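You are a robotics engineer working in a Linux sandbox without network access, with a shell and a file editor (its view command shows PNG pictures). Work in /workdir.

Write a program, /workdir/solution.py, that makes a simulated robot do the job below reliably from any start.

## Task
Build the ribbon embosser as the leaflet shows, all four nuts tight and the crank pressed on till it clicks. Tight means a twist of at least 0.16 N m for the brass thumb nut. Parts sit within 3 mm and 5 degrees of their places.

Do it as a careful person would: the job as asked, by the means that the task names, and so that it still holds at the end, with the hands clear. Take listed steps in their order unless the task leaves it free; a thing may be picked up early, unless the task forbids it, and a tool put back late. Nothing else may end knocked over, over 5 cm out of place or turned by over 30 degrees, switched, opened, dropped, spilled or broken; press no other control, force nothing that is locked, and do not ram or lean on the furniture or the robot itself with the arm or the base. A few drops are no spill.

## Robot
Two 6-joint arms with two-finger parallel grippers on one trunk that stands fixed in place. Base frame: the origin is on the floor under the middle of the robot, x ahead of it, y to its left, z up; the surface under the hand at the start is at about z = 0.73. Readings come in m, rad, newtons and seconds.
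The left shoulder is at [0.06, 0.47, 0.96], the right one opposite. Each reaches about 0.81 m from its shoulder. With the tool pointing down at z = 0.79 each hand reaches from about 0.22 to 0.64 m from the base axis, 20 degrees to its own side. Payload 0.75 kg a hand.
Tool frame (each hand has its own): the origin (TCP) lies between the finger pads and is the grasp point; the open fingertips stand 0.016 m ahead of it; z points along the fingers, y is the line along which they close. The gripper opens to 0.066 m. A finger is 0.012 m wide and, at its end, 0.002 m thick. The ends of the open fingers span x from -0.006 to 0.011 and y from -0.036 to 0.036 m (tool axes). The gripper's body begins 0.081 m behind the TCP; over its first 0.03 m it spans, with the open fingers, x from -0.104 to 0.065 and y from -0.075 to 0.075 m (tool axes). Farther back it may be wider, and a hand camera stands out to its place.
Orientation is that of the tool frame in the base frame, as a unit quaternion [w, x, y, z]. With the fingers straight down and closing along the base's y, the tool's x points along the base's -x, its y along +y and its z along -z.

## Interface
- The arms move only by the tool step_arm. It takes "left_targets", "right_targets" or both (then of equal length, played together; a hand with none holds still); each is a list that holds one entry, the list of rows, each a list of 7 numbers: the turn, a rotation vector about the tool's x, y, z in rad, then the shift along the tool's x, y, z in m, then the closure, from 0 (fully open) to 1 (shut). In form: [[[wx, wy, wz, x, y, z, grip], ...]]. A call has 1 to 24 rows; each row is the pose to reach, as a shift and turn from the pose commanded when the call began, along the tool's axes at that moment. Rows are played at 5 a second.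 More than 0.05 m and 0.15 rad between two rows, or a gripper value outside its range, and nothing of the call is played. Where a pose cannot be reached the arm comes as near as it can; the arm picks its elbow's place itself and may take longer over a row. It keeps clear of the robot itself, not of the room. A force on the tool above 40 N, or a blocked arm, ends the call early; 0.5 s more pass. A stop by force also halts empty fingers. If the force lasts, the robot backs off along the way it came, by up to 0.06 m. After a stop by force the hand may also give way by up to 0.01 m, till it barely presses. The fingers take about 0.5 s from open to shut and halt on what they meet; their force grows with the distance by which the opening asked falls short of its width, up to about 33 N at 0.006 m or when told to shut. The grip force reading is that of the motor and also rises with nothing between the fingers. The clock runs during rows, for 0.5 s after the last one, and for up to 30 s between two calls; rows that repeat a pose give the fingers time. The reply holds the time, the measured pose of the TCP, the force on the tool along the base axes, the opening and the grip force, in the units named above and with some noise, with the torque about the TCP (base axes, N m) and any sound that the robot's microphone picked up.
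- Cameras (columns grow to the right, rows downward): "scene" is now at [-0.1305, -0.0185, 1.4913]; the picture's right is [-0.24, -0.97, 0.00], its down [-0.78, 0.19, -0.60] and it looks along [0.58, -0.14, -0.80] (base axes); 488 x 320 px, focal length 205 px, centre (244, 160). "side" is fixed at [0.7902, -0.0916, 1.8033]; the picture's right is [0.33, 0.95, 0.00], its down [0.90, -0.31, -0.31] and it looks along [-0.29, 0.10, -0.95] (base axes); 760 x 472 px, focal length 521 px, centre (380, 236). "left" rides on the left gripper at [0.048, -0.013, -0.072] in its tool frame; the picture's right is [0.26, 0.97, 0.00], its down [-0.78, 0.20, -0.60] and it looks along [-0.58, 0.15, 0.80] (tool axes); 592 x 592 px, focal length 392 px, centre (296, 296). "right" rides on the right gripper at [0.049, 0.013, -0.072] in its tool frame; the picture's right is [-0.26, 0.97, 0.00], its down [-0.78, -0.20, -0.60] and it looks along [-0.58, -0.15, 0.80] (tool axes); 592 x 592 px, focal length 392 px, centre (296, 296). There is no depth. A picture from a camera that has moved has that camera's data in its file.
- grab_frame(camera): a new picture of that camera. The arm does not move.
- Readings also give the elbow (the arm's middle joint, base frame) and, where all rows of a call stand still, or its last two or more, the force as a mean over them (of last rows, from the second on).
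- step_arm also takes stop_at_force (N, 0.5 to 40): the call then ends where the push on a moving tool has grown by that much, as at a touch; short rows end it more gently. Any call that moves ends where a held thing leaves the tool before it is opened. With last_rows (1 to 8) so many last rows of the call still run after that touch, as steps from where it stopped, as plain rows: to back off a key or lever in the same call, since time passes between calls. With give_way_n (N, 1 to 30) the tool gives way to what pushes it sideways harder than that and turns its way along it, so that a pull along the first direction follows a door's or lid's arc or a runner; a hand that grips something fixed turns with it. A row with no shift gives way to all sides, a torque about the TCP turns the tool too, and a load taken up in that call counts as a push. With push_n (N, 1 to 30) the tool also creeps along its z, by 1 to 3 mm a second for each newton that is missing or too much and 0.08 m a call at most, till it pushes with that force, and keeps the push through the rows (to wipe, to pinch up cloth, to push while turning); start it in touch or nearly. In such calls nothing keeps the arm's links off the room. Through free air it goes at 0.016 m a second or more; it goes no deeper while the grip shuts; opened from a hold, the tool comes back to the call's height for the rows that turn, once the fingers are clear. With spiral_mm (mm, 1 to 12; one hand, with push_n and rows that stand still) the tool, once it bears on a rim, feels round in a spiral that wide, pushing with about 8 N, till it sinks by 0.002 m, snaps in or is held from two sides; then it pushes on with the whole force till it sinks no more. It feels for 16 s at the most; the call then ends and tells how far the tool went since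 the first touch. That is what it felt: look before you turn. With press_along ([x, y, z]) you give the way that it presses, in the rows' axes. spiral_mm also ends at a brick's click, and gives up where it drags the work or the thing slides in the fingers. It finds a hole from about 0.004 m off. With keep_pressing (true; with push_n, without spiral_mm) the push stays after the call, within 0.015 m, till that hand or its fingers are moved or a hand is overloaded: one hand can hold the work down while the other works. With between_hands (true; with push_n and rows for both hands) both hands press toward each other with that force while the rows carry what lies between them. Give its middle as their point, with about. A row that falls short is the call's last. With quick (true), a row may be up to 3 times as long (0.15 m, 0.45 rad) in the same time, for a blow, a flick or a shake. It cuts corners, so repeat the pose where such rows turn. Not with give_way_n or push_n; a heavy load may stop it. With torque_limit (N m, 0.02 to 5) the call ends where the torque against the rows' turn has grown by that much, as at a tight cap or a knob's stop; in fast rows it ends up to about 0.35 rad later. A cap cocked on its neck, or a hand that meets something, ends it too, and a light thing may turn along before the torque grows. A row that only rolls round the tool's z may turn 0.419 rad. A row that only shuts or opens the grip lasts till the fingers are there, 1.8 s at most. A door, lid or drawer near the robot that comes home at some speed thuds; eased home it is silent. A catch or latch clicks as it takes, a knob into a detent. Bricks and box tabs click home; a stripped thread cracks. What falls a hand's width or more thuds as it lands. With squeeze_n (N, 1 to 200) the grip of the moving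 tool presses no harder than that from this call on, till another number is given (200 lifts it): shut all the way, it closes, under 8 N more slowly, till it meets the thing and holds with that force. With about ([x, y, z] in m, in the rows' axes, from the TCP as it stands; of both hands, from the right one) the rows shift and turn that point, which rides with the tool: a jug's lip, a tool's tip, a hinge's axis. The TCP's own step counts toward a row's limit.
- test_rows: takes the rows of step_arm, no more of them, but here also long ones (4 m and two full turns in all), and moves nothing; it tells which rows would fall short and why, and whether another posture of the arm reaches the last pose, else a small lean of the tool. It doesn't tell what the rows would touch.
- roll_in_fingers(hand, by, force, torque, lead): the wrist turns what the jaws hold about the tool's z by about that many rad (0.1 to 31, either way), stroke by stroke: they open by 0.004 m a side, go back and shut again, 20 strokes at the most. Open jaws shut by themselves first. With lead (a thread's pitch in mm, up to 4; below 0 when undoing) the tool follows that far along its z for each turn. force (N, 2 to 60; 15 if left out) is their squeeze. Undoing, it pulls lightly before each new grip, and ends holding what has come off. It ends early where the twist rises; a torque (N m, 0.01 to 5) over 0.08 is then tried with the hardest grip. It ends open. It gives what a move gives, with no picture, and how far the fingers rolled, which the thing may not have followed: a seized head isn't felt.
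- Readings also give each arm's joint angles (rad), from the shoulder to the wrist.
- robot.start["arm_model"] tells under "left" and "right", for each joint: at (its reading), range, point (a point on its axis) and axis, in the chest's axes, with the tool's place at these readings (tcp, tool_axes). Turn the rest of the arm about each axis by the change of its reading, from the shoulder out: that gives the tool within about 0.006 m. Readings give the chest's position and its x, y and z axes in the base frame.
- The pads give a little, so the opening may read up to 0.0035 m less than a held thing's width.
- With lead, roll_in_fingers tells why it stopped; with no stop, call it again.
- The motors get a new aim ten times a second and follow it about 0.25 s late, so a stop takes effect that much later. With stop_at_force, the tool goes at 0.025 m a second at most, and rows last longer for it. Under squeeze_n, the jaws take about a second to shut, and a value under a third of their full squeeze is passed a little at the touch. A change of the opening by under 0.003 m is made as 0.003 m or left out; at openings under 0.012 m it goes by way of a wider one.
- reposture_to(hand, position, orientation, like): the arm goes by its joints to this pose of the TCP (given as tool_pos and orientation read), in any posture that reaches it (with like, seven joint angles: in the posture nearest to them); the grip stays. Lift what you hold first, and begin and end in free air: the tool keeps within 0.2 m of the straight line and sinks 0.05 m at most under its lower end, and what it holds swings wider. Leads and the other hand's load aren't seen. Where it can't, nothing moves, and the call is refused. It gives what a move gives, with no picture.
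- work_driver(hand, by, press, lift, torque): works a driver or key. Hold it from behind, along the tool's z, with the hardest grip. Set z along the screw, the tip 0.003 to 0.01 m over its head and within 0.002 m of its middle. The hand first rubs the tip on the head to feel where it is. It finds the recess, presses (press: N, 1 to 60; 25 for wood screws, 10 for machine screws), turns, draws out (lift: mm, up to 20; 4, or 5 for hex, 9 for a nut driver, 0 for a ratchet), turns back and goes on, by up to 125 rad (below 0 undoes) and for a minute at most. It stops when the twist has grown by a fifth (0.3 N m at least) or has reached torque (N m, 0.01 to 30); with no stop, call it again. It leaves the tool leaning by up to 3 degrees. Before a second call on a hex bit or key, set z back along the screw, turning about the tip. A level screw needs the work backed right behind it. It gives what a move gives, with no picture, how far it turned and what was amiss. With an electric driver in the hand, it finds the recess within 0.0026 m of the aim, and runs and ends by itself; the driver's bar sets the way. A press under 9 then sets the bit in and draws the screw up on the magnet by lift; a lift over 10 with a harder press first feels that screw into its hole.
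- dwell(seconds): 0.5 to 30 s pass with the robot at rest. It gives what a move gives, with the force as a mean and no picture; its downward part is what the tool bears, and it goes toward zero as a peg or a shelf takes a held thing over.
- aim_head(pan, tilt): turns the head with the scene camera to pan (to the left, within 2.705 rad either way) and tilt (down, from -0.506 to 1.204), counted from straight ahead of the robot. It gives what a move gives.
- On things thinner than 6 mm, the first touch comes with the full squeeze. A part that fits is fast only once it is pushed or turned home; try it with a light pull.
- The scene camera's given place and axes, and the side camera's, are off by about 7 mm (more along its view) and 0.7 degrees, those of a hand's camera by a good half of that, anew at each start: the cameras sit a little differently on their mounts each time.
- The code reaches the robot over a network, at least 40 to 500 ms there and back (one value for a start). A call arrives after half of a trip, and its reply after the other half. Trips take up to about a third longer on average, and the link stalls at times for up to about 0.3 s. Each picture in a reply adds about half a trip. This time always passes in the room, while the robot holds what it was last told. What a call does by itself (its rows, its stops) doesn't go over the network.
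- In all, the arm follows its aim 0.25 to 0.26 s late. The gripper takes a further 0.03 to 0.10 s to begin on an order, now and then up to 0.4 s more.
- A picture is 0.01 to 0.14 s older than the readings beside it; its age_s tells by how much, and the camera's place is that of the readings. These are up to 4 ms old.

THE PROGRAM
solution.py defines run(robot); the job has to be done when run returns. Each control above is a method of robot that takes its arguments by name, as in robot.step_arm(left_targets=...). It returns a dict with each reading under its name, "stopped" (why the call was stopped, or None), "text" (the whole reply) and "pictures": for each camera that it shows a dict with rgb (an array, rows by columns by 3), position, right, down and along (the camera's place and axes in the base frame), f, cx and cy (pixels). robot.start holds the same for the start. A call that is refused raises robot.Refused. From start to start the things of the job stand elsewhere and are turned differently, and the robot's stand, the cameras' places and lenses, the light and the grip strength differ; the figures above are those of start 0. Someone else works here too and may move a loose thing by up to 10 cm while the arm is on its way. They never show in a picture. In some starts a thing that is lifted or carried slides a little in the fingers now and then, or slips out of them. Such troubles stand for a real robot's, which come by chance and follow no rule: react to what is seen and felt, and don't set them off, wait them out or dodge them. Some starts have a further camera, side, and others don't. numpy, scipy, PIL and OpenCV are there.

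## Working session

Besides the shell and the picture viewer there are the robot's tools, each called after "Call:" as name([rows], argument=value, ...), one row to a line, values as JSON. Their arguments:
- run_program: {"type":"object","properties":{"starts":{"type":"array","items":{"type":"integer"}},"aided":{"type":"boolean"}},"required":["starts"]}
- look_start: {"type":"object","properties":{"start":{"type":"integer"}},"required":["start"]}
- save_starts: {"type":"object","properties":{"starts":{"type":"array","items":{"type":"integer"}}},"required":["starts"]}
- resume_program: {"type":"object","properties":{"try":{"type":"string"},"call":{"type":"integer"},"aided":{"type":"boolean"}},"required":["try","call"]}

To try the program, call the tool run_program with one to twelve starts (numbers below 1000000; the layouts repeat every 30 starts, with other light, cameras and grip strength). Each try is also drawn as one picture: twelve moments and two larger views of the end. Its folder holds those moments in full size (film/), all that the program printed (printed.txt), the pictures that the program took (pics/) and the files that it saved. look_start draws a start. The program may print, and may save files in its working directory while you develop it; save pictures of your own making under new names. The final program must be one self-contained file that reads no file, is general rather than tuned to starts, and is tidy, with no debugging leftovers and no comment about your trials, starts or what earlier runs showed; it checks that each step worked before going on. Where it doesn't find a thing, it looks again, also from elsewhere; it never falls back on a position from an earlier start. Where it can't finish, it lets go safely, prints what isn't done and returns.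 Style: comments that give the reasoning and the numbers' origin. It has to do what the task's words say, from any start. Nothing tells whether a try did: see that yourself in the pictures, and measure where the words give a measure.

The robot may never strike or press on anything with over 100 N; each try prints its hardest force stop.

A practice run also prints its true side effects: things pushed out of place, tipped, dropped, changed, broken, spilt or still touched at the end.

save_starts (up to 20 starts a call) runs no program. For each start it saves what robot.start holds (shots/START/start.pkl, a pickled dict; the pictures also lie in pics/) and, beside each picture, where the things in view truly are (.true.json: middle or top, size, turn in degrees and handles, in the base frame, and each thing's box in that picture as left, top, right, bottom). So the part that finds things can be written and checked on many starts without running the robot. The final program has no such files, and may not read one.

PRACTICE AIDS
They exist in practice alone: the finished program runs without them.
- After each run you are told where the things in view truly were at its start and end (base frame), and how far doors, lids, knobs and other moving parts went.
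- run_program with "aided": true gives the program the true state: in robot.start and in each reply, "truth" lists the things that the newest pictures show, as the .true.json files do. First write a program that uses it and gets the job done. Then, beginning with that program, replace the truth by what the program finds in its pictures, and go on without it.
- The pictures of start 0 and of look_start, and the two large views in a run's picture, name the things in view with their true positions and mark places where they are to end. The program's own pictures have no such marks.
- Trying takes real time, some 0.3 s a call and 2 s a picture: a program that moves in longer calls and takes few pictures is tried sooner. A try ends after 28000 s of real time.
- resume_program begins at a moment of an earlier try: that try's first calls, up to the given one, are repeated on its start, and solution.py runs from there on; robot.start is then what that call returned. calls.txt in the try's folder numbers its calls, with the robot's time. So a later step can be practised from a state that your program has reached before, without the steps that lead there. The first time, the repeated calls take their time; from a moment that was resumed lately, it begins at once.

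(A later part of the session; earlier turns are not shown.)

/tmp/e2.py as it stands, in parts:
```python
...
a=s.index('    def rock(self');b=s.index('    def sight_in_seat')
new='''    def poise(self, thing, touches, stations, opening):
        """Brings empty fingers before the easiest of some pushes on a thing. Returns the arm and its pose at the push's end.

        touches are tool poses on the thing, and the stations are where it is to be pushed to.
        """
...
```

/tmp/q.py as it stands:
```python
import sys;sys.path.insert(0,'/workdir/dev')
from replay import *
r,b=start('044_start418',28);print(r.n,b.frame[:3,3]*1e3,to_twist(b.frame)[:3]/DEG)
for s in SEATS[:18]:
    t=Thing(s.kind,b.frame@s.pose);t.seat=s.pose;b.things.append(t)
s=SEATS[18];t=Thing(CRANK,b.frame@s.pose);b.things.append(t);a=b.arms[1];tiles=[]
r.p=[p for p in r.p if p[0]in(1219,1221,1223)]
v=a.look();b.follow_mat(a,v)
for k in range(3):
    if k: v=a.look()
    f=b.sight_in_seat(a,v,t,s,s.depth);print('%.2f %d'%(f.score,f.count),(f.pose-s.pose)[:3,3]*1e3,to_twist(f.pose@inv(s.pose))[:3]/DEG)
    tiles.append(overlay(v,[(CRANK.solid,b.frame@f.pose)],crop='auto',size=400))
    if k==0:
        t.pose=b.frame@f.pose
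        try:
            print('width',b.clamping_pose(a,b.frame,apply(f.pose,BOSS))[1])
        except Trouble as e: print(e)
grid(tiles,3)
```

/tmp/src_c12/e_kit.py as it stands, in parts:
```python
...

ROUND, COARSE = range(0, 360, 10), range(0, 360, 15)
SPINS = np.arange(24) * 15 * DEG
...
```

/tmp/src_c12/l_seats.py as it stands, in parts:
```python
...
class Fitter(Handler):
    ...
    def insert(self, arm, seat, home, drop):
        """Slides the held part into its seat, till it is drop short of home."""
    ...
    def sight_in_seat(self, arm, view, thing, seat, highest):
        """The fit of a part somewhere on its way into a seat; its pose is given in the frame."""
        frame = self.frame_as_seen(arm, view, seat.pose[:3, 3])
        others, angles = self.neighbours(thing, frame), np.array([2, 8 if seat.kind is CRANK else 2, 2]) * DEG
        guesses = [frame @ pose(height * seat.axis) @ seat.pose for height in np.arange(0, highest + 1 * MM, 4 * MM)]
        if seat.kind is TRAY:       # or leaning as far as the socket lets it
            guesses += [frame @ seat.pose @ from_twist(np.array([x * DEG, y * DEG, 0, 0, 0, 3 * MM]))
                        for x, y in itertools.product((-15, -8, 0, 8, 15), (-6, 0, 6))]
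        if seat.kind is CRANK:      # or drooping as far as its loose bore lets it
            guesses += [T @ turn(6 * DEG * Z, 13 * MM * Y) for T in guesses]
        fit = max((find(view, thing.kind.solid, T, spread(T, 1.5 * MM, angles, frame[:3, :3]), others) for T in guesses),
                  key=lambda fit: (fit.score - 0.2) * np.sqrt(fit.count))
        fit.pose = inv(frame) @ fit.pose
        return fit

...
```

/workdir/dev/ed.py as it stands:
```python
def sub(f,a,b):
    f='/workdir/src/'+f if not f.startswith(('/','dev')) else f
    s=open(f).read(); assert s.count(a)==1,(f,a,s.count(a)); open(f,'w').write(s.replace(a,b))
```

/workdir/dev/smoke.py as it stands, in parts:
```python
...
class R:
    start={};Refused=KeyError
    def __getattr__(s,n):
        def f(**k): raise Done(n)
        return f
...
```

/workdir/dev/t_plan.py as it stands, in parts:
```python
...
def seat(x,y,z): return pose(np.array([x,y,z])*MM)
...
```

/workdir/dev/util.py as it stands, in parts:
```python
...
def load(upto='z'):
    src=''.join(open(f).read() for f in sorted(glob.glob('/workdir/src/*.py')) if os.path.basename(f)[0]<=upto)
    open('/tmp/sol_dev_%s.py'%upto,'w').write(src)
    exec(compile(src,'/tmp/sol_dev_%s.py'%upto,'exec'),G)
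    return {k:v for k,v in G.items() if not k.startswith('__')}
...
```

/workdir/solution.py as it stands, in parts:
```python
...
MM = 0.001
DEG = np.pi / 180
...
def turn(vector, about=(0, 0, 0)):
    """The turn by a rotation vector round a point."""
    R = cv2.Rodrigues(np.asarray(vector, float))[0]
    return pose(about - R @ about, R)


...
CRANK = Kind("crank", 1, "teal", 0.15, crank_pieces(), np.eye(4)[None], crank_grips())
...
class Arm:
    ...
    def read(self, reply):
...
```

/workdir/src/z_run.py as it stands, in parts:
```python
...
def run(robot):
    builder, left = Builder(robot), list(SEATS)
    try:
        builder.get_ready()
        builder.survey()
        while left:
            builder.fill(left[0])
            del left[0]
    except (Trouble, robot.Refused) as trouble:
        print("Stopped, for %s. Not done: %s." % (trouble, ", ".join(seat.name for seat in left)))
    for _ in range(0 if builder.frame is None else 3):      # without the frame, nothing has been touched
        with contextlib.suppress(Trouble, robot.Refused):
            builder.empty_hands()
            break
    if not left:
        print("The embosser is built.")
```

```bash
cd /workdir && export OMP_NUM_THREADS=1 && sed -i "s/start={};/start=__import__('pickle').load(open('\/workdir\/shots\/24\/start.pkl','rb'));/" dev/smoke.py && python3 - <<'E'
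import sys;sys.path.insert(0,'dev')
from ed import sub
sub('l_seats.py','''        if seat.kind is CRANK:      # or drooping as far as its loose bore lets it
            guesses += [T @ turn(6 * DEG * Z, 13 * MM * Y) for T in guesses]''','''        if seat.kind is CRANK:      # or drooping as far as its loose bore lets it, which is most at the shaft's tip
            guesses += [T @ turn(max(6, 4 * k) * DEG * Z, 13 * MM * Y) for k, T in enumerate(guesses)]''')
sub('z_run.py','''    except (Trouble, robot.Refused) as trouble:
        print("Stopped''','''    except Exception as trouble:        # whatever it is, the hands must still let go
        print("Stopped''')
E
dev/build.sh; python3 dev/smoke.py; (python3 dev/t_all.py 27 | cut -c1-400) & python3 dev/t_all.py 22 | cut -c1-400; python3 /tmp/q.py; wait
grep -n -i "trial\|debug\|earlier run\|start 0\|layout\|pickle\|open(\|todo" solution.py; awk 'length>135' solution.py | wc -l; sed -n 1,45p solution.py
python3 - <<'E'
import ast,re
s=open('/workdir/solution.py').read();t=ast.parse(s)
names=[n.name for n in ast.walk(t) if isinstance(n,(ast.FunctionDef,ast.ClassDef))]+[x.id for n in t.body if isinstance(n,ast.Assign) for tg in n.targets for x in ast.walk(tg) if isinstance(x,ast.Name)]+[a.asname or a.name for n in t.body if isinstance(n,(ast.Import,ast.ImportFrom)) for a in n.names]
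print('unused',[n for n in names if len(re.findall(r'\b%s\b'%n,s))<2])
E
cat src/m_nuts.py
```

```text
built 2459 lines
smoke ok reposture_to
27 [ 557. -150.] 15s whi:L0>R49 whi:L10>R49 bla:L21>R24 bla:R19g1 bla:FAIL bra:L36>R22 blu:R19g2 blu:L0>R9g1 red:R19 red:R30 bri:R1>R19 bri:R9 thu:R29[r40/70] thu:R20[r30/90] thu:R9[r10/100] thu:FAIL fee:R51g1 fee:R61 cra:R19g4
22 [558.  50.] 18s whi:L20g2 whi:L25>R49 bla:L12g1 bla:L19 bla:R39 bra:L24 blu:L19g1 blu:L49g3 red:L19 red:L39 bri:L20 bri:L1>R39 thu:L40[l40/80] thu:R35[l20/100] thu:R39[r40/40] thu:R29[r40/60] fee:R51>L51g4 fee:R63 cra:FAIL
54 [562.43 -98.67 739.7 ] [-0.01 -0.05  0.18]
0.65 154 [ -1.96 -11.53  -5.1 ] [19.    0.22 -0.24]
width 0.06401591711753409
0.69 188 [ -2.16 -14.69  -4.77] [19.34  0.37 -0.42]
0.67 190 [ -2.2  -11.91  -4.36] [19.47  0.5   0.21]
3
"""Builds the ribbon embosser as its leaflet shows.

The readings put the hands some degrees off, so each arm first calibrates itself and its camera on
the embosser's frame. The hand cameras then find the parts, by fitting the edges of their known
shapes to the pictures. Each part is fetched, set down and gripped anew if need be, felt into its
seat and looked at there. Whatever goes wrong raises Trouble, after which the robot empties its
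hands, looks again and tries anew.

Lengths are in m and angles in rad, unless a comment says mm or degrees.
"""

import contextlib
import copy
import itertools

import cv2
import numpy as np
from scipy.linalg import block_diag
from scipy.optimize import least_squares
from scipy.spatial import ConvexHull, cKDTree
from scipy.spatial.distance import cdist
from scipy.spatial.transform import Rotation

MM = 0.001
DEG = np.pi / 180
X, Y, Z = np.eye(3)


# ---------------------------------------------------------------- poses (4 x 4 matrices)

def pose(position=(0, 0, 0), axes=None):
    T = np.eye(4)
    T[:3, 3] = position
    if axes is not None:
        T[:3, :3] = axes
    return T


def turn(vector, about=(0, 0, 0)):
    """The turn by a rotation vector round a point."""
    R = cv2.Rodrigues(np.asarray(vector, float))[0]
    return pose(about - R @ about, R)


def spins(axis, angles):
unused ['run', 'COARSE']


# ---------------------------------------------------------------- the nuts
# Few studs can be reached with the hand upright, so the whole hand swings round the stud, stroke
# by stroke, leaning as much as it must.

PITCH, THREAD = 1 * MM, 6.3 * MM        # a nut slides down its stud till it is this far over the bar
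# N m. The task asks for 0.16 and the mean of two readings is good to 0.02. The nut has eight
# corners, which take more than 0.27 to force the hardest grip apart.
TIGHT, TIGHT_ENOUGH, FORCING = 0.24, 0.19, 0.27
GAUGE_ERROR = 1.4 * MM                  # a nut that is down may seem to stand this high
STROKE_STEP, STROKE_OPENING = 7.5 * DEG, 36 * MM        # a step is just short of the largest turn of a row
STROKE_GRIPS = [grip for grip, *_ in pinches((0, 0, 8.5), Y, 25, -Z, range(0, 61, 10), 2.5)]


def best_stroke(arms, relief, place):
    """The arm, and its tool poses step by step, for the best clockwise stroke round a nut at that place."""
    options, points = [], finger_points(STROKE_OPENING)
    for arm, grip in itertools.product(arms, STROKE_GRIPS):
        tools = place @ spins(2, -np.arange(70) * STROKE_STEP) @ grip
        q = arm.joints(tools)
        pace = np.abs(np.diff(q, axis=0, prepend=q[:1])).max(1) / STROKE_STEP        # of the fastest joint
        costs = np.maximum(strain(q), strain(arm.joints(pose(THREAD * Z) @ tools))) + 0.1 * pace
        costs[(pace > 3) | ~relief.clear(tools, points, 0)] = np.inf
        ends = np.where(strain(arm.joints(tools @ pose(-APPROACH * Z))) < np.inf, 0, np.inf)
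        for steps in range(6, 23, 2):                   # as many as one call has rows for
            total = np.lib.stride_tricks.sliding_window_view(costs, steps + 1).mean(1) + ends[:-steps] + ends[steps:]
            k = total.argmin()
            options.append((total[k] + 14 / steps + 0.8 * (1 + grip[2, 2]), arm, tools[k:k + steps + 1]))
    cost, arm, tools = min(options, key=lambda option: option[0])
    if not np.isfinite(cost):
        raise Trouble("neither hand can turn that nut")
    return arm, tools


def twist(arm):
    """The torque on a nut between the fingers, as the wrist's roll feels it: that joint has hardly any friction."""
    along = arm.pose[:3, 2]
    return arm.reply[arm.side + "_wrist_torque"] @ along / along[2]


class NutRunner(Fitter):
    def gauge(self, arm, thing, seat, height):
        """Sees how high a nut that is on its stud, at about that height, stands over the bar, and its shift from home."""
        view = arm.look()
        frame = self.frame_as_seen(arm, view, seat.pose[:3, 3])
        guess = frame @ pose(height * Z) @ seat.pose
        fit = find(view, NUT.solid, guess, spread(guess, np.array([0.5, 0.5, 2]) * MM, 0.5 * DEG), self.neighbours(thing, frame))
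        if fit.score < 0.25:
            raise Trouble("the %s isn't seen on its stud" % seat.name)
        return (inv(frame @ seat.pose) @ fit.pose)[2, 3], fit.pose[:3, 3] - (self.frame @ seat.pose)[:3, 3]

    @staticmethod
    def tighten(arm, path):
        """Makes a stroke bit by bit, and ends it once the nut is tight. Returns the highest twist felt."""
        arm.grip(0)
        highest, narrowest = 0.0, arm.width
        for bit in path.reshape(-1, 2, 6):
            arm.follow((bit, FAST), free=False)
            felt, narrowest = twist(arm), min(narrowest, arm.width)
            if arm.width > narrowest + 0.9 * MM:
                felt = FORCING
            elif felt > max(highest, TIGHT_ENOUGH):
                arm.grip(0)
                felt = (felt + twist(arm)) / 2
            highest = max(highest, felt)
            if highest > TIGHT:
                break
        return highest

    def screw_down(self, thing, seat):
        """Turns a nut down its thread, with a look after every few strokes, till it is tight on the bar."""
        height = (apply(inv(self.frame), thing.middle) - apply(seat.pose, NUT.middle))[2]
        thing.seat, reached, hard_strokes, slipped = seat.pose, 0.0, 0, False
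        arm, tools = best_stroke(self.arms, self.relief([thing]), self.frame @ seat.pose)
        descent = PITCH * (len(tools) - 1) * STROKE_STEP / (2 * np.pi)

        def done():
            return reached > (TIGHT if hard_strokes < 3 else TIGHT_ENOUGH)

        for _ in range(9):
            if apart(arm.pose, tools[0])[0] > 20 * MM or arm.adrift:
                self.park(self.other(arm))
                arm.opening = STROKE_OPENING
                self.travel(arm, arm.joints(pose(height * Z) @ tools[0] @ pose(-APPROACH * Z)))
                arm.follow((arm.line(pose(height * Z) @ tools[0] @ pose(-15 * MM * Z)), SLOW))
            height, shift = self.gauge(arm, thing, seat, height)
            if height > 1.5 * GAUGE_ERROR:
                reached, hard_strokes = 0.0, 0
            if done():
                arm.draw_back()
                return
            arm.reach(pose(shift) @ tools[0])
            try:
                for _ in range(int(np.ceil(2.4 * MM / descent))):
                    # The hand bears down a little, and more on a nut that has yet to reach the thread.
                    path = arm.joints(pose(shift - (1.5 * MM + max(height - THREAD, 0)) * Z) @ tools[1:])
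                    if height - descent > GAUGE_ERROR and not slipped:
                        arm.opening = 0
                        arm.follow((path, FAST), free=False, wait=1)
                    else:
                        felt = self.tighten(arm, path)
                        reached, hard_strokes = max(reached, felt), hard_strokes + (felt > 0.1)
                        arm.grip(STROKE_OPENING)
                    sunk = np.clip(height + 0.3 * MM, 0, descent)
                    height, shift, arm.opening = height - sunk, shift - sunk * Z, STROKE_OPENING
                    back = arm.joints(pose(shift) @ tools)
                    arm.follow((back[max(np.abs(back - arm.q).sum(1).argmin() - 1, 0)::-1], FAST), wait=1)
                    if done():
                        break
            except Stopped:
                slipped = True
                arm.grip(STROKE_OPENING)
                arm.draw_back()
        raise Trouble("the %s doesn't get tight" % seat.name)
```

```bash
cd /workdir && export OMP_NUM_THREADS=1 && sed -i 's/^ROUND, COARSE = range(0, 360, 10), range(0, 360, 15)/ROUND = range(0, 360, 10)/' src/e_kit.py && python3 - <<'E'
import pickle,collections
for n in (22,27,35,66,103,137,170,206,238,249): print(n,sorted(collections.Counter(k for k,T in pickle.load(open('dev/found%d.pkl'%n,'rb'))[1]).items()))
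E
(python3 dev/t_all.py 103 170 238 | cut -c1-300) & python3 dev/t_all.py 137 206 249 | cut -c1-300; wait; dev/build.sh; python3 dev/smoke.py; cp -r src /tmp/src_c13; cp solution.py /tmp/solution_045.py
```

```text
22 [(0, 2), (1, 2), (2, 2), (3, 1), (4, 1), (5, 2), (6, 2), (7, 4), (8, 2)]
27 [(0, 2), (1, 1), (2, 2), (3, 1), (4, 1), (5, 2), (6, 2), (7, 3), (8, 2), (9, 1)]
35 [(0, 2), (1, 2), (2, 2), (3, 1), (4, 1), (5, 2), (6, 2), (7, 4), (8, 2), (9, 1)]
66 [(0, 2), (1, 2), (2, 2), (3, 1), (4, 1), (5, 2), (6, 2), (7, 4), (8, 2), (9, 1)]
103 [(0, 2), (1, 2), (2, 2), (3, 1), (4, 1), (5, 2), (6, 2), (7, 4), (8, 2), (9, 1)]
137 [(0, 2), (1, 2), (2, 2), (3, 1), (4, 1), (5, 2), (6, 2), (7, 4), (8, 2), (9, 1)]
170 [(0, 2), (1, 2), (2, 2), (3, 1), (4, 1), (5, 2), (6, 2), (7, 4), (8, 2), (9, 1)]
206 [(0, 2), (1, 2), (2, 2), (3, 1), (4, 1), (5, 2), (6, 2), (7, 4), (8, 2), (9, 1)]
238 [(0, 2), (1, 2), (2, 2), (3, 1), (4, 1), (5, 2), (6, 2), (7, 4), (8, 2), (9, 1)]
249 [(0, 2), (1, 2), (2, 2), (3, 1), (4, 1), (5, 2), (6, 2), (7, 4), (8, 2), (9, 1)]
137 [554.  -4.] 30s whi:L39 whi:R49 bla:L12g1 bla:L29 bla:L49>R29 bra:L29 blu:L40g2 blu:R20g1 red:L29 red:R29 bri:R0>L29 bri:L0>R29 thu:R49[l40/60] thu:R40[l30/80] thu:R29[r40/70] thu:R14>R19[r30/80] fee:R51g5 fee:R21>L50 cra:R19g5
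206 [457.  -4.] 8s whi:L40g1 whi:L0>R39g1 bla:L12 bla:L10 bla:L8>R0 bra:L12 blu:L10g1 blu:R10g1 red:L9 red:L39 bri:R49 bri:R13>R9 thu:L9[l20/100] thu:R29[l0/110] thu:R10[r10/100] thu:R0[r0/110] fee:R50g1 fee:R50g3 cra:R19g3
249 [466. -44.] 7s whi:L50 whi:L27>R50 bla:L12g1 bla:L19 bla:L47>R0 bra:L21 blu:L19g1 blu:R0g1 red:L19 red:R0 bri:L29 bri:R1 thu:L20[l30/80] thu:R20[l20/100] thu:R10[r0/110] thu:R19[r0/110] fee:R56g1 fee:R57 cra:R19g2
103 [560. -46.] 23s whi:L39 whi:R20g2 bla:L21>R12g1 bla:L26>L40 bla:L39>R19 bra:L29g1 blu:L39g2 blu:L30>R19g1 red:L39 red:L40>R19 bri:L40 bri:R20 thu:L40[l40/40] thu:R29[l40/70] thu:R20[r40/80] thu:R11[r20/90] fee:R51g5 fee:R48g1 cra:R19g5
170 [514. -47.] 26s whi:L50 whi:R10g2 bla:L12g1 bla:R50 bla:L41>R9 bra:L22>R12 blu:L29g2 blu:R9g1 red:L30 red:L40>R9 bri:L29 bri:R9 thu:L30[l40/70] thu:R29[l30/80] thu:R10[r20/90] thu:R20[r0/110] fee:R50g1 fee:R50g1 cra:R19g4
238 [561. -98.] 44s whi:R49 whi:L0>R49 bla:L21>R12g1 bla:L0>R39 bla:L49>R9 bra:L37>R7 blu:R40g2 blu:R39g2 red:R39 red:R19 bri:R39 bri:R10 thu:R39[r40/50] thu:R19[r40/70] thu:R19[r30/90] thu:R56>R9[r10/110] fee:R51g1 fee:R19g5 cra:R19g4
built 2459 lines
smoke ok reposture_to
```

Call:
run_program(starts=[423,424,427,431,435,436,439,445,448,449])

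```text
start 423: the program ran to its end; ended at 2004 s after 962 calls; force stops 0; side effects: none; picture: runs/045_start423/film.png
truly, at the start (base frame, m): white lower bearing middle [0.359, 0.227, 0.743], turned 175.0 degrees; black middle bearing middle [0.392, 0.009, 0.756], turned -65.0 degrees; blue upper bearing middle [0.312, 0.043, 0.752], turned -90.0 degrees; red buffer spring middle [0.283, -0.308, 0.749], turned -75.0 degrees; bridge bar middle [0.288, -0.121, 0.744], turned -90.0 degrees; feed table middle [0.62, -0.385, 0.764], turned -109.0 degrees; white lower bearing middle [0.251, 0.041, 0.746], turned 7.0 degrees; black middle bearing middle [0.27, -0.024, 0.756], turned -74.0 degrees; blue upper bearing middle [0.293, 0.159, 0.752], turned -7.0 degrees; red buffer spring middle [0.386, 0.165, 0.749], turned 13.0 degrees; bridge bar middle [0.288, -0.18, 0.744], turned 2.0 degrees; feed table middle [0.487, -0.419, 0.764], turned -76.0 degrees; black plain roller middle [0.451, 0.112, 0.756], turned 0.0 degrees; brass pattern roller middle [0.536, 0.101, 0.756], turned 0.0 degrees; brass thumb nut middle [0.259, -0.254, 0.745], turned 149.0 degrees; brass thumb nut middle [0.333, -0.38, 0.745], turned 45.0 degrees
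truly, at the end (base frame, m): white lower bearing middle [0.457, -0.037, 0.772], turned -89.0 degrees; black middle bearing middle [0.458, -0.161, 0.796], turned 90.0 degrees; blue upper bearing middle [0.458, -0.036, 0.826], turned -90.0 degrees; red buffer spring middle [0.458, -0.036, 0.838], turned 99.0 degrees; bridge bar middle [0.459, -0.16, 0.853], turned -90.0 degrees; feed table middle [0.504, -0.099, 0.776], turned -90.0 degrees; white lower bearing middle [0.458, -0.161, 0.772], turned -89.0 degrees; black middle bearing middle [0.458, -0.036, 0.796], turned 90.0 degrees; blue upper bearing middle [0.458, -0.161, 0.826], turned -90.0 degrees; red buffer spring middle [0.458, -0.16, 0.837], turned -45.0 degrees; bridge bar middle [0.458, -0.036, 0.853], turned 90.0 degrees; feed table middle [0.412, -0.099, 0.776], turned -90.0 degrees; black plain roller middle [0.458, -0.1, 0.778], turned 0.0 degrees; brass pattern roller middle [0.458, -0.108, 0.812], turned 180.0 degrees; brass thumb nut middle [0.434, -0.161, 0.865], turned -48.0 degrees; brass thumb nut middle [0.482, -0.037, 0.865], turned 2.0 degrees
 309 s, left white bearing: done
 390 s, right white bearing: done
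 438 s, black roller: done
 492 s, left black bearing: done
 531 s, right black bearing: done
 624 s, brass roller: done
 658 s, left blue bearing: done
 698 s, right blue bearing: done
 753 s, left spring: done
 808 s, right spring: done
 842 s, left bridge bar: done
 872 s, right bridge bar: done
1110 s, far left nut: done
1342 s, near left nut: done
1552 s, far right nut: done
1775 s, near right nut: done
1816 s, far feed table: done
1900 s, near feed table: done
1994 s, crank: done
The embosser is built.

start 424: the program ran to its end; ended at 3458 s after 1451 calls; force stops 1, the hardest at 44 N; side effects: none; picture: runs/045_start424/film.png
truly, at the start (base frame, m): white lower bearing middle [0.338, 0.054, 0.746], turned 62.0 degrees; black middle bearing middle [0.345, 0.184, 0.756], turned -159.0 degrees; blue upper bearing middle [0.268, 0.039, 0.752], turned 9.0 degrees; red buffer spring middle [0.339, -0.22, 0.749], turned 144.0 degrees; bridge bar middle [0.312, -0.095, 0.744], turned -90.0 degrees; feed table middle [0.547, -0.205, 0.764], turned -90.0 degrees; white lower bearing middle [0.279, 0.283, 0.742], turned 116.0 degrees; black middle bearing middle [0.373, 0.242, 0.756], turned -20.0 degrees; blue upper bearing middle [0.332, 0.012, 0.752], turned 89.0 degrees; red buffer spring middle [0.347, -0.051, 0.749], turned -172.0 degrees; bridge bar middle [0.482, -0.184, 0.744], turned -29.0 degrees; feed table middle [0.585, -0.328, 0.764], turned 21.0 degrees; black plain roller middle [0.451, 0.162, 0.756], turned 0.0 degrees; brass pattern roller middle [0.536, 0.151, 0.756], turned 0.0 degrees; brass thumb nut middle [0.278, 0.094, 0.745], turned 72.0 degrees; brass thumb nut middle [0.279, -0.149, 0.745], turned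 150.0 degrees
truly, at the end (base frame, m): white lower bearing middle [0.457, 0.012, 0.772], turned 90.0 degrees; black middle bearing middle [0.458, -0.112, 0.796], turned -90.0 degrees; blue upper bearing middle [0.457, -0.112, 0.826], turned -90.0 degrees; red buffer spring middle [0.456, -0.112, 0.837], turned 126.0 degrees; bridge bar middle [0.457, -0.112, 0.853], turned 90.0 degrees; feed table middle [0.556, -0.043, 0.764], turned -94.0 degrees; white lower bearing middle [0.458, -0.112, 0.772], turned -90.0 degrees; black middle bearing middle [0.458, 0.012, 0.796], turned -90.0 degrees; blue upper bearing middle [0.457, 0.012, 0.826], turned 90.0 degrees; red buffer spring middle [0.457, 0.012, 0.838], turned -115.0 degrees; bridge bar middle [0.457, 0.011, 0.853], turned -90.0 degrees; feed table middle [0.503, -0.051, 0.776], turned 89.0 degrees; black plain roller middle [0.458, -0.049, 0.778], turned 0.0 degrees; brass pattern roller middle [0.457, -0.06, 0.812], turned 0.0 degrees; brass thumb nut middle [0.433, -0.112, 0.865], turned -66.0 degrees; brass thumb nut middle [0.481, 0.012, 0.865], turned -93.0 degrees
 280 s, left white bearing: the white lower bearing sits too far askew in the fingers
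 367 s, left white bearing: done
 452 s, right white bearing: done
 502 s, black roller: done
 569 s, left black bearing: done
 650 s, right black bearing: done
 696 s, brass roller: done
 732 s, left blue bearing: done
 787 s, right blue bearing: done
 858 s, left spring: done
 914 s, right spring: done
 966 s, left bridge bar: done
1008 s, right bridge bar: done
1284 s, far left nut: done
1564 s, near left nut: done
1858 s, far right nut: done
2130 s, near right nut: done
2231 s, far feed table: the far feed table doesn't go in
2321 s, far feed table: done
2373 s, near feed table: the feed table isn't seen in the fingers
2376 s, near feed table: the left arm: stopped in row 7 (left hand): the force on the tool passed its limit at 44 N (the readings are from after the stop); the commanded pose is now the measured one
2458 s, near feed table: the fingers didn't shut on the feed table as they should
2646 s, near feed table: the near feed table doesn't go in
2864 s, near feed table: the near feed table doesn't go in
3182 s, near feed table: the fingers didn't shut on the feed table as they should
3448 s, near feed table: no feed table is to be had
Stopped, for the near feed table can't be fitted. Not done: near feed table, crank.

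start 427: the program ran to its end; ended at 2138 s after 1006 calls; force stops 0; side effects: none; picture: runs/045_start427/film.png
truly, at the start (base frame, m): white lower bearing middle [0.352, 0.268, 0.746], turned -10.0 degrees; black middle bearing middle [0.305, 0.195, 0.756], turned 173.0 degrees; blue upper bearing middle [0.408, 0.03, 0.752], turned 134.0 degrees; red buffer spring middle [0.317, 0.081, 0.749], turned 105.0 degrees; bridge bar middle [0.331, 0.01, 0.744], turned 177.0 degrees; feed table middle [0.682, -0.316, 0.764], turned -144.0 degrees; white lower bearing middle [0.432, 0.2, 0.746], turned 88.0 degrees; black middle bearing middle [0.456, 0.11, 0.756], turned -103.0 degrees; blue upper bearing middle [0.454, 0.269, 0.752], turned 110.0 degrees; red buffer spring middle [0.32, -0.058, 0.749], turned -123.0 degrees; bridge bar middle [0.378, -0.167, 0.744], turned 77.0 degrees; feed table middle [0.608, -0.422, 0.755], turned 12.0 degrees; black plain roller middle [0.501, 0.162, 0.756], turned 0.0 degrees; brass pattern roller middle [0.586, 0.151, 0.756], turned 0.0 degrees; brass thumb nut middle [0.304, -0.185, 0.745], turned -146.0 degrees; brass thumb nut middle [0.408, -0.285, 0.745], turned 153.0 degrees
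truly, at the end (base frame, m): white lower bearing middle [0.507, -0.111, 0.772], turned 90.0 degrees; black middle bearing middle [0.507, 0.013, 0.796], turned 90.0 degrees; blue upper bearing middle [0.507, 0.013, 0.826], turned 90.0 degrees; red buffer spring middle [0.507, 0.013, 0.838], turned -68.0 degrees; bridge bar middle [0.508, 0.011, 0.853], turned -90.0 degrees; feed table middle [0.461, -0.05, 0.776], turned -90.0 degrees; white lower bearing middle [0.506, 0.013, 0.772], turned -90.0 degrees; black middle bearing middle [0.506, -0.112, 0.796], turned 89.0 degrees; blue upper bearing middle [0.507, -0.112, 0.826], turned -91.0 degrees; red buffer spring middle [0.507, -0.112, 0.838], turned 81.0 degrees; bridge bar middle [0.507, -0.111, 0.853], turned -90.0 degrees; feed table middle [0.553, -0.05, 0.776], turned 90.0 degrees; black plain roller middle [0.507, -0.049, 0.778], turned 0.0 degrees; brass pattern roller middle [0.507, -0.06, 0.812], turned 0.0 degrees; brass thumb nut middle [0.483, -0.112, 0.865], turned -62.0 degrees; brass thumb nut middle [0.483, 0.012, 0.865], turned 14.0 degrees
 278 s, left white bearing: done
 358 s, right white bearing: done
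 407 s, black roller: done
 443 s, left black bearing: done
 522 s, right black bearing: done
 570 s, brass roller: done
 601 s, left blue bearing: done
 691 s, right blue bearing: done
 797 s, left spring: done
 865 s, right spring: done
 910 s, left bridge bar: done
 952 s, right bridge bar: done
1211 s, far left nut: done
1472 s, near left nut: done
1710 s, far right nut: done
1950 s, near right nut: done
1994 s, far feed table: done
2046 s, near feed table: done
2129 s, crank: done
The embosser is built.

start 431: the program ran to its end; ended at 2478 s after 1057 calls; force stops 0; side effects: none; picture: runs/045_start431/film.png
truly, at the start (base frame, m): white lower bearing middle [0.45, 0.152, 0.746], turned -131.0 degrees; black middle bearing middle [0.337, 0.162, 0.756], turned 84.0 degrees; blue upper bearing middle [0.369, 0.208, 0.752], turned -13.0 degrees; red buffer spring middle [0.316, -0.007, 0.749], turned 115.0 degrees; bridge bar middle [0.322, -0.11, 0.744], turned -176.0 degrees; feed table middle [0.605, -0.316, 0.764], turned -134.0 degrees; white lower bearing middle [0.397, -0.031, 0.746], turned 76.0 degrees; black middle bearing middle [0.302, 0.037, 0.756], turned 16.0 degrees; blue upper bearing middle [0.296, 0.233, 0.747], turned -1.0 degrees; red buffer spring middle [0.364, 0.046, 0.749], turned -46.0 degrees; bridge bar middle [0.313, -0.22, 0.744], turned 25.0 degrees; feed table middle [0.583, -0.411, 0.764], turned 96.0 degrees; black plain roller middle [0.501, 0.112, 0.756], turned 0.0 degrees; brass pattern roller middle [0.586, 0.101, 0.756], turned 0.0 degrees; brass thumb nut middle [0.507, -0.435, 0.736], turned 46.0 degrees; brass thumb nut middle [0.534, -0.239, 0.745], turned 110.0 degrees
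truly, at the end (base frame, m): white lower bearing middle [0.507, -0.162, 0.772], turned -91.0 degrees; black middle bearing middle [0.507, -0.162, 0.796], turned 90.0 degrees; blue upper bearing middle [0.508, -0.037, 0.826], turned 90.0 degrees; red buffer spring middle [0.506, -0.161, 0.837], turned 173.0 degrees; bridge bar middle [0.507, -0.161, 0.853], turned 90.0 degrees; feed table middle [0.462, -0.099, 0.776], turned -90.0 degrees; white lower bearing middle [0.508, -0.037, 0.772], turned 90.0 degrees; black middle bearing middle [0.508, -0.037, 0.796], turned -90.0 degrees; blue upper bearing middle [0.507, -0.161, 0.826], turned 90.0 degrees; red buffer spring middle [0.508, -0.037, 0.838], turned -157.0 degrees; bridge bar middle [0.508, -0.037, 0.853], turned 89.0 degrees; feed table middle [0.554, -0.099, 0.776], turned 90.0 degrees; black plain roller middle [0.507, -0.1, 0.778], turned 0.0 degrees; brass pattern roller middle [0.508, -0.109, 0.812], turned 180.0 degrees; brass thumb nut middle [0.484, -0.162, 0.865], turned -93.0 degrees; brass thumb nut middle [0.532, -0.038, 0.865], turned 73.0 degrees
 286 s, left white bearing: done
 382 s, right white bearing: done
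 471 s, black roller: done
 534 s, left black bearing: done
 633 s, right black bearing: done
 716 s, brass roller: done
 772 s, left blue bearing: done
 788 s, right blue bearing: the fingers didn't shut on the blue upper bearing as they should
 885 s, right blue bearing: done
 962 s, left spring: done
1015 s, right spring: done
1054 s, left bridge bar: done
1102 s, right bridge bar: done
1446 s, far left nut: done
1720 s, near left nut: done
1976 s, far right nut: done
2271 s, near right nut: done
2323 s, far feed table: done
2376 s, near feed table: done
2468 s, crank: done
The embosser is built.

start 435: the program ran to its end; ended at 2478 s after 1051 calls; force stops 0; side effects: none; picture: runs/045_start435/film.png
truly, at the start (base frame, m): white lower bearing middle [0.433, 0.286, 0.741], turned -62.0 degrees; black middle bearing middle [0.31, 0.189, 0.756], turned 46.0 degrees; blue upper bearing middle [0.394, 0.158, 0.752], turned -85.0 degrees; red buffer spring middle [0.263, -0.113, 0.749], turned 172.0 degrees; bridge bar middle [0.443, -0.198, 0.744], turned -116.0 degrees; feed table middle [0.547, -0.205, 0.764], turned -90.0 degrees; white lower bearing middle [0.248, 0.053, 0.746], turned 96.0 degrees; black middle bearing middle [0.278, 0.262, 0.756], turned -161.0 degrees; blue upper bearing middle [0.348, 0.034, 0.752], turned -19.0 degrees; red buffer spring middle [0.331, -0.108, 0.749], turned -80.0 degrees; bridge bar middle [0.279, 0.128, 0.744], turned 119.0 degrees; feed table middle [0.622, -0.332, 0.764], turned -19.0 degrees; black plain roller middle [0.451, 0.162, 0.756], turned 0.0 degrees; brass pattern roller middle [0.536, 0.151, 0.756], turned 0.0 degrees; brass thumb nut middle [0.452, -0.385, 0.736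], turned 140.0 degrees; brass thumb nut middle [0.298, -0.189, 0.745], turned -83.0 degrees
truly, at the end (base frame, m): white lower bearing middle [0.458, -0.112, 0.772], turned -89.0 degrees; black middle bearing middle [0.457, -0.112, 0.796], turned 90.0 degrees; blue upper bearing middle [0.457, 0.013, 0.826], turned 91.0 degrees; red buffer spring middle [0.457, 0.013, 0.838], turned -67.0 degrees; bridge bar middle [0.458, -0.111, 0.853], turned -89.0 degrees; feed table middle [0.411, -0.05, 0.776], turned -89.0 degrees; white lower bearing middle [0.457, 0.012, 0.772], turned -89.0 degrees; black middle bearing middle [0.457, 0.013, 0.796], turned 91.0 degrees; blue upper bearing middle [0.457, -0.112, 0.826], turned -90.0 degrees; red buffer spring middle [0.457, -0.112, 0.837], turned -159.0 degrees; bridge bar middle [0.456, 0.011, 0.853], turned -89.0 degrees; feed table middle [0.503, -0.049, 0.776], turned 93.0 degrees; black plain roller middle [0.457, -0.05, 0.778], turned 0.0 degrees; brass pattern roller middle [0.457, -0.059, 0.812], turned 0.0 degrees; brass thumb nut middle [0.434, -0.112, 0.865], turned -5.0 degrees; brass thumb nut middle [0.432, 0.012, 0.865], turned 79.0 degrees
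 313 s, left white bearing: done
 322 s, right white bearing: the white lower bearing is no longer where it was
 446 s, right white bearing: done
 494 s, black roller: done
 540 s, left black bearing: done
 621 s, right black bearing: done
 666 s, brass roller: done
 714 s, left blue bearing: done
 778 s, right blue bearing: done
 852 s, left spring: done
 917 s, right spring: done
 963 s, left bridge bar: done
 992 s, right bridge bar: the right arm: stopped in row 19 (right hand): the held thing left the tool; the commanded pose is now the measured one
1122 s, right bridge bar: done
1404 s, far left nut: done
1695 s, near left nut: done
1976 s, far right nut: done
2273 s, near right nut: done
2324 s, far feed table: done
2381 s, near feed table: done
2468 s, crank: done
The embosser is built.

start 436: the program ran to its end; ended at 3310 s after 1358 calls; force stops 1, the hardest at 40 N; side effects: none; picture: runs/045_start436/film.png
truly, at the start (base frame, m): white lower bearing middle [0.459, 0.225, 0.746], turned -5.0 degrees; black middle bearing middle [0.377, 0.208, 0.756], turned -81.0 degrees; blue upper bearing middle [0.337, 0.052, 0.752], turned 153.0 degrees; red buffer spring middle [0.48, 0.265, 0.749], turned 128.0 degrees; bridge bar middle [0.335, -0.189, 0.744], turned 85.0 degrees; feed table middle [0.597, -0.205, 0.764], turned -90.0 degrees; white lower bearing middle [0.298, 0.263, 0.746], turned 10.0 degrees; black middle bearing middle [0.329, 0.209, 0.756], turned 87.0 degrees; blue upper bearing middle [0.46, -0.201, 0.752], turned -24.0 degrees; red buffer spring middle [0.402, 0.157, 0.749], turned 108.0 degrees; bridge bar middle [0.404, -0.343, 0.744], turned -107.0 degrees; feed table middle [0.55, -0.353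, 0.764], turned 156.0 degrees; black plain roller middle [0.501, 0.162, 0.756], turned 0.0 degrees; brass pattern roller middle [0.586, 0.151, 0.756], turned 0.0 degrees; brass thumb nut middle [0.32, 0.115, 0.745], turned -74.0 degrees; brass thumb nut middle [0.402, -0.029, 0.745], turned 16.0 degrees
truly, at the end (base frame, m): white lower bearing middle [0.506, -0.112, 0.772], turned 89.0 degrees; black middle bearing middle [0.506, -0.112, 0.796], turned 89.0 degrees; blue upper bearing middle [0.508, 0.013, 0.826], turned -91.0 degrees; red buffer spring middle [0.506, -0.111, 0.838], turned 111.0 degrees; bridge bar middle [0.507, -0.111, 0.853], turned -91.0 degrees; feed table middle [0.605, -0.278, 0.766], turned -74.0 degrees; white lower bearing middle [0.508, 0.012, 0.772], turned 90.0 degrees; black middle bearing middle [0.508, 0.013, 0.796], turned -91.0 degrees; blue upper bearing middle [0.506, -0.111, 0.826], turned -91.0 degrees; red buffer spring middle [0.507, 0.013, 0.838], turned -77.0 degrees; bridge bar middle [0.509, 0.012, 0.853], turned -90.0 degrees; feed table middle [0.553, -0.051, 0.776], turned -89.0 degrees; black plain roller middle [0.507, -0.051, 0.778], turned -1.0 degrees; brass pattern roller middle [0.507, -0.059, 0.812], turned -1.0 degrees; brass thumb nut middle [0.482, -0.112, 0.865], turned -48.0 degrees; brass thumb nut middle [0.484, 0.012, 0.865], turned -4.0 degrees
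 272 s, left white bearing: done
 349 s, right white bearing: done
 396 s, black roller: done
 440 s, left black bearing: done
 449 s, right black bearing: the black middle bearing is no longer where it was
 550 s, right black bearing: done
 593 s, brass roller: done
 635 s, left blue bearing: done
 681 s, right blue bearing: done
 752 s, left spring: done
 847 s, right spring: done
 891 s, left bridge bar: done
 925 s, right bridge bar: done
1203 s, far left nut: done
1464 s, near left nut: done
1712 s, far right nut: done
1949 s, near right nut: done
2005 s, far feed table: the right arm: stopped in row 5 (right hand): the force on the tool passed its limit at 40 N (the readings are from after the stop); the commanded pose is now the measured one
2025 s, far feed table: done
2045 s, near feed table: the right arm: stopped in row 7 (right hand): the held thing left the tool; the commanded pose is now the measured one
2312 s, near feed table: no feed table is to be had
2592 s, near feed table: no feed table is to be had
2628 s, near feed table: the near feed table isn't seen home
2905 s, near feed table: the feed table is no longer where it was
3137 s, near feed table: no feed table is to be had
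3305 s, near feed table: the feed table is no longer where it was
Stopped, for the near feed table can't be fitted. Not done: near feed table, crank.

start 439: the program ran to its end; ended at 2450 s after 1210 calls; force stops 0; side effects: none; picture: runs/045_start439/film.png
truly, at the start (base frame, m): white lower bearing middle [0.304, 0.348, 0.746], turned -26.0 degrees; black middle bearing middle [0.345, 0.294, 0.756], turned 157.0 degrees; blue upper bearing middle [0.339, -0.021, 0.752], turned 112.0 degrees; red buffer spring middle [0.378, 0.115, 0.749], turned 171.0 degrees; bridge bar middle [0.322, 0.039, 0.744], turned -70.0 degrees; feed table middle [0.61, -0.159, 0.764], turned -178.0 degrees; white lower bearing middle [0.369, 0.344, 0.746], turned 169.0 degrees; black middle bearing middle [0.361, 0.237, 0.756], turned -63.0 degrees; blue upper bearing middle [0.391, 0.065, 0.752], turned 80.0 degrees; red buffer spring middle [0.34, -0.124, 0.749], turned 44.0 degrees; bridge bar middle [0.394, -0.072, 0.744], turned -179.0 degrees; feed table middle [0.634, -0.32, 0.755], turned 126.0 degrees; black plain roller middle [0.501, 0.262, 0.756], turned 0.0 degrees; brass pattern roller middle [0.586, 0.251, 0.756], turned 0.0 degrees; brass thumb nut middle [0.302, 0.132, 0.745], turned 156.0 degrees; brass thumb nut middle [0.442, -0.085, 0.745], turned 26.0 degrees
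truly, at the end (base frame, m): white lower bearing middle [0.509, -0.012, 0.772], turned 91.0 degrees; black middle bearing middle [0.509, -0.011, 0.796], turned 90.0 degrees; blue upper bearing middle [0.509, -0.012, 0.826], turned 90.0 degrees; red buffer spring middle [0.509, 0.113, 0.838], turned 27.0 degrees; bridge bar middle [0.509, 0.111, 0.853], turned 90.0 degrees; feed table middle [0.555, 0.05, 0.776], turned -91.0 degrees; white lower bearing middle [0.508, 0.113, 0.772], turned -90.0 degrees; black middle bearing middle [0.509, 0.113, 0.796], turned 90.0 degrees; blue upper bearing middle [0.509, 0.113, 0.826], turned 90.0 degrees; red buffer spring middle [0.508, -0.012, 0.838], turned -139.0 degrees; bridge bar middle [0.508, -0.013, 0.853], turned 90.0 degrees; feed table middle [0.463, 0.05, 0.776], turned -90.0 degrees; black plain roller middle [0.509, 0.05, 0.778], turned 0.0 degrees; brass pattern roller middle [0.509, 0.04, 0.812], turned 0.0 degrees; brass thumb nut middle [0.532, 0.112, 0.865], turned 70.0 degrees; brass thumb nut middle [0.484, 0.112, 0.865], turned -49.0 degrees
 283 s, left white bearing: done
 348 s, right white bearing: done
 400 s, black roller: done
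 410 s, left black bearing: the black middle bearing is no longer where it was
 496 s, left black bearing: done
 538 s, right black bearing: done
 580 s, brass roller: done
 660 s, left blue bearing: done
 701 s, right blue bearing: done
 770 s, left spring: done
 836 s, right spring: done
 969 s, left bridge bar: done
1019 s, right bridge bar: done
1297 s, far left nut: done
1561 s, near left nut: done
1830 s, far right nut: done
2129 s, near right nut: done
2282 s, far feed table: done
2340 s, near feed table: done
2441 s, crank: done
The embosser is built.

start 445: the program ran to its end; ended at 2787 s after 1335 calls; force stops 0; side effects: none; picture: runs/045_start445/film.png
truly, at the start (base frame, m): white lower bearing middle [0.353, 0.123, 0.746], turned -61.0 degrees; black middle bearing middle [0.446, 0.038, 0.756], turned -140.0 degrees; blue upper bearing middle [0.345, 0.27, 0.748], turned -102.0 degrees; red buffer spring middle [0.494, -0.284, 0.749], turned 60.0 degrees; bridge bar middle [0.502, 0.164, 0.744], turned 172.0 degrees; feed table middle [0.647, -0.205, 0.764], turned -90.0 degrees; white lower bearing middle [0.407, 0.142, 0.746], turned -116.0 degrees; black middle bearing middle [0.432, 0.203, 0.756], turned 42.0 degrees; blue upper bearing middle [0.362, 0.004, 0.752], turned 3.0 degrees; red buffer spring middle [0.513, -0.161, 0.749], turned -2.0 degrees; bridge bar middle [0.387, -0.11, 0.744], turned 29.0 degrees; feed table middle [0.607, -0.409, 0.755], turned -122.0 degrees; black plain roller middle [0.551, 0.162, 0.756], turned 0.0 degrees; brass pattern roller middle [0.636, 0.151, 0.756], turned 0.0 degrees; brass thumb nut middle [0.469, -0.221, 0.745], turned 136.0 degrees; brass thumb nut middle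 [0.367, -0.182, 0.745], turned 68.0 degrees
truly, at the end (base frame, m): white lower bearing middle [0.559, 0.013, 0.772], turned -90.0 degrees; black middle bearing middle [0.558, -0.112, 0.796], turned 89.0 degrees; blue upper bearing middle [0.558, -0.112, 0.826], turned -91.0 degrees; red buffer spring middle [0.558, -0.113, 0.838], turned -122.0 degrees; bridge bar middle [0.56, 0.011, 0.853], turned -90.0 degrees; feed table middle [0.605, -0.05, 0.776], turned -90.0 degrees; white lower bearing middle [0.559, -0.112, 0.772], turned 90.0 degrees; black middle bearing middle [0.559, 0.013, 0.796], turned 90.0 degrees; blue upper bearing middle [0.559, 0.013, 0.826], turned 90.0 degrees; red buffer spring middle [0.559, 0.012, 0.837], turned -99.0 degrees; bridge bar middle [0.559, -0.112, 0.853], turned -91.0 degrees; feed table middle [0.513, -0.05, 0.776], turned -90.0 degrees; black plain roller middle [0.559, -0.049, 0.778], turned 0.0 degrees; brass pattern roller middle [0.558, -0.06, 0.812], turned -1.0 degrees; brass thumb nut middle [0.583, -0.112, 0.865], turned -108.0 degrees; brass thumb nut middle [0.535, 0.012, 0.865], turned -149.0 degrees
 280 s, left white bearing: done
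 355 s, right white bearing: done
 381 s, black roller: the left arm: stopped in row 12 (left hand): the held thing left the tool; the commanded pose is now the measured one
 466 s, black roller: done
 522 s, left black bearing: done
 604 s, right black bearing: done
 684 s, brass roller: done
 758 s, left blue bearing: done
 839 s, right blue bearing: done
 907 s, left spring: done
 964 s, right spring: done
1011 s, left bridge bar: done
1058 s, right bridge bar: done
1371 s, far left nut: done
1661 s, near left nut: done
1920 s, far right nut: done
2222 s, near right nut: done
2265 s, far feed table: done
2292 s, near feed table: the right arm: stopped in row 5 (right hand): the held thing left the tool; the commanded pose is now the measured one
2554 s, near feed table: a straight move would leave the left arm's reach
2677 s, near feed table: done
2778 s, crank: done
The embosser is built.

start 448: the program ran to its end; ended at 2649 s after 1202 calls; force stops 0; side effects: none; picture: runs/045_start448/film.png
truly, at the start (base frame, m): white lower bearing middle [0.426, 0.005, 0.746], turned -7.0 degrees; black middle bearing middle [0.451, 0.258, 0.742], turned -82.0 degrees; blue upper bearing middle [0.359, 0.14, 0.752], turned 0.0 degrees; red buffer spring middle [0.565, -0.206, 0.749], turned 165.0 degrees; bridge bar middle [0.359, 0.031, 0.744], turned -2.0 degrees; feed table middle [0.643, -0.292, 0.764], turned -7.0 degrees; white lower bearing middle [0.447, 0.179, 0.746], turned 117.0 degrees; black middle bearing middle [0.498, 0.204, 0.756], turned -145.0 degrees; blue upper bearing middle [0.442, 0.076, 0.752], turned 113.0 degrees; red buffer spring middle [0.409, -0.152, 0.749], turned -9.0 degrees; bridge bar middle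 [0.375, -0.29, 0.744], turned -127.0 degrees; feed table middle [0.673, -0.477, 0.755], turned 96.0 degrees; black plain roller middle [0.551, 0.112, 0.756], turned 0.0 degrees; brass pattern roller middle [0.636, 0.101, 0.756], turned 0.0 degrees; brass thumb nut middle [0.456, -0.046, 0.745], turned 99.0 degrees; brass thumb nut middle [0.445, -0.407, 0.745], turned -5.0 degrees
truly, at the end (base frame, m): white lower bearing middle [0.558, -0.036, 0.772], turned -89.0 degrees; black middle bearing middle [0.559, -0.161, 0.796], turned 90.0 degrees; blue upper bearing middle [0.559, -0.161, 0.826], turned -90.0 degrees; red buffer spring middle [0.559, -0.161, 0.837], turned 59.0 degrees; bridge bar middle [0.56, -0.16, 0.853], turned -90.0 degrees; feed table middle [0.604, -0.098, 0.776], turned 90.0 degrees; white lower bearing middle [0.559, -0.161, 0.772], turned -90.0 degrees; black middle bearing middle [0.558, -0.036, 0.796], turned 91.0 degrees; blue upper bearing middle [0.558, -0.036, 0.826], turned 91.0 degrees; red buffer spring middle [0.559, -0.036, 0.837], turned -128.0 degrees; bridge bar middle [0.559, -0.037, 0.853], turned 90.0 degrees; feed table middle [0.513, -0.1, 0.776], turned 91.0 degrees; black plain roller middle [0.559, -0.099, 0.778], turned 0.0 degrees; brass pattern roller middle [0.558, -0.108, 0.812], turned 180.0 degrees; brass thumb nut middle [0.583, -0.161, 0.865], turned 80.0 degrees; brass thumb nut middle [0.582, -0.037, 0.865], turned 15.0 degrees
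 286 s, left white bearing: done
 389 s, right white bearing: done
 474 s, black roller: done
 552 s, left black bearing: the left black bearing sticks on its way in
 665 s, left black bearing: done
 757 s, right black bearing: done
 862 s, brass roller: done
 900 s, left blue bearing: done
 946 s, right blue bearing: done
1000 s, left spring: done
1062 s, right spring: done
1104 s, left bridge bar: done
1160 s, right bridge bar: done
1468 s, far left nut: done
1735 s, near left nut: done
1973 s, far right nut: done
2014 s, near right nut: the thumb nut sits too far askew in the fingers
2374 s, near right nut: done
2438 s, far feed table: done
2558 s, near feed table: done
2639 s, crank: done
The embosser is built.

start 449: the program ran to its end; ended at 2563 s after 1226 calls; force stops 0; side effects: none; picture: runs/045_start449/film.png
truly, at the start (base frame, m): white lower bearing middle [0.31, 0.162, 0.746], turned 35.0 degrees; black middle bearing middle [0.354, -0.194, 0.756], turned -16.0 degrees; blue upper bearing middle [0.302, 0.06, 0.752], turned 147.0 degrees; red buffer spring middle [0.435, 0.168, 0.749], turned -13.0 degrees; bridge bar middle [0.42, -0.381, 0.744], turned 9.0 degrees; feed table middle [0.597, -0.255, 0.764], turned -90.0 degrees; white lower bearing middle [0.342, 0.014, 0.746], turned -1.0 degrees; black middle bearing middle [0.451, 0.1, 0.756], turned -159.0 degrees; blue upper bearing middle [0.303, -0.035, 0.752], turned -114.0 degrees; red buffer spring middle [0.397, -0.261, 0.749], turned 5.0 degrees; bridge bar middle [0.355, -0.104, 0.744], turned -99.0 degrees; feed table middle [0.578, -0.493, 0.755], turned -114.0 degrees; black plain roller middle [0.501, 0.112, 0.756], turned 0.0 degrees; brass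 pattern roller middle [0.586, 0.101, 0.756], turned 0.0 degrees; brass thumb nut middle [0.363, 0.067, 0.745], turned 147.0 degrees; brass thumb nut middle [0.513, -0.244, 0.745], turned 172.0 degrees
truly, at the end (base frame, m): white lower bearing middle [0.509, -0.16, 0.772], turned -90.0 degrees; blue upper bearing middle [0.508, -0.161, 0.826], turned 90.0 degrees; red buffer spring middle [0.507, -0.161, 0.837], turned 159.0 degrees; bridge bar middle [0.508, -0.036, 0.853], turned -90.0 degrees; feed table middle [0.554, -0.099, 0.776], turned 90.0 degrees; white lower bearing middle [0.508, -0.036, 0.772], turned -90.0 degrees; black middle bearing middle [0.508, -0.161, 0.796], turned 90.0 degrees; blue upper bearing middle [0.508, -0.036, 0.826], turned 90.0 degrees; bridge bar middle [0.51, -0.16, 0.853], turned -90.0 degrees; feed table middle [0.463, -0.099, 0.776], turned -90.0 degrees; black plain roller middle [0.508, -0.098, 0.778], turned 0.0 degrees; brass pattern roller middle [0.508, -0.109, 0.812], turned 0.0 degrees; brass thumb nut middle [0.485, -0.161, 0.865], turned -78.0 degrees; brass thumb nut middle [0.532, -0.037, 0.865], turned 111.0 degrees; brass thumb nut middle [0.533, -0.161, 0.865], turned -2.0 degrees; brass thumb nut middle [0.484, -0.037, 0.865], turned 4.0 degrees
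 273 s, left white bearing: done
 357 s, right white bearing: done
 440 s, black roller: done
 486 s, left black bearing: done
 572 s, right black bearing: done
 655 s, brass roller: done
 699 s, left blue bearing: done
 731 s, right blue bearing: done
 839 s, left spring: done
 932 s, right spring: done
 980 s, left bridge bar: done
1016 s, right bridge bar: done
1286 s, far left nut: done
1534 s, near left nut: done
1555 s, far right nut: the right arm: stopped in row 8 (right hand): the held thing left the tool; the commanded pose is now the measured one
1852 s, far right nut: done
1897 s, near right nut: the near right nut isn't seen on its stud
2264 s, near right nut: done
2304 s, far feed table: the feed table isn't seen in the fingers
2418 s, far feed table: done
2472 s, near feed table: done
2553 s, crank: done
The embosser is built.
```

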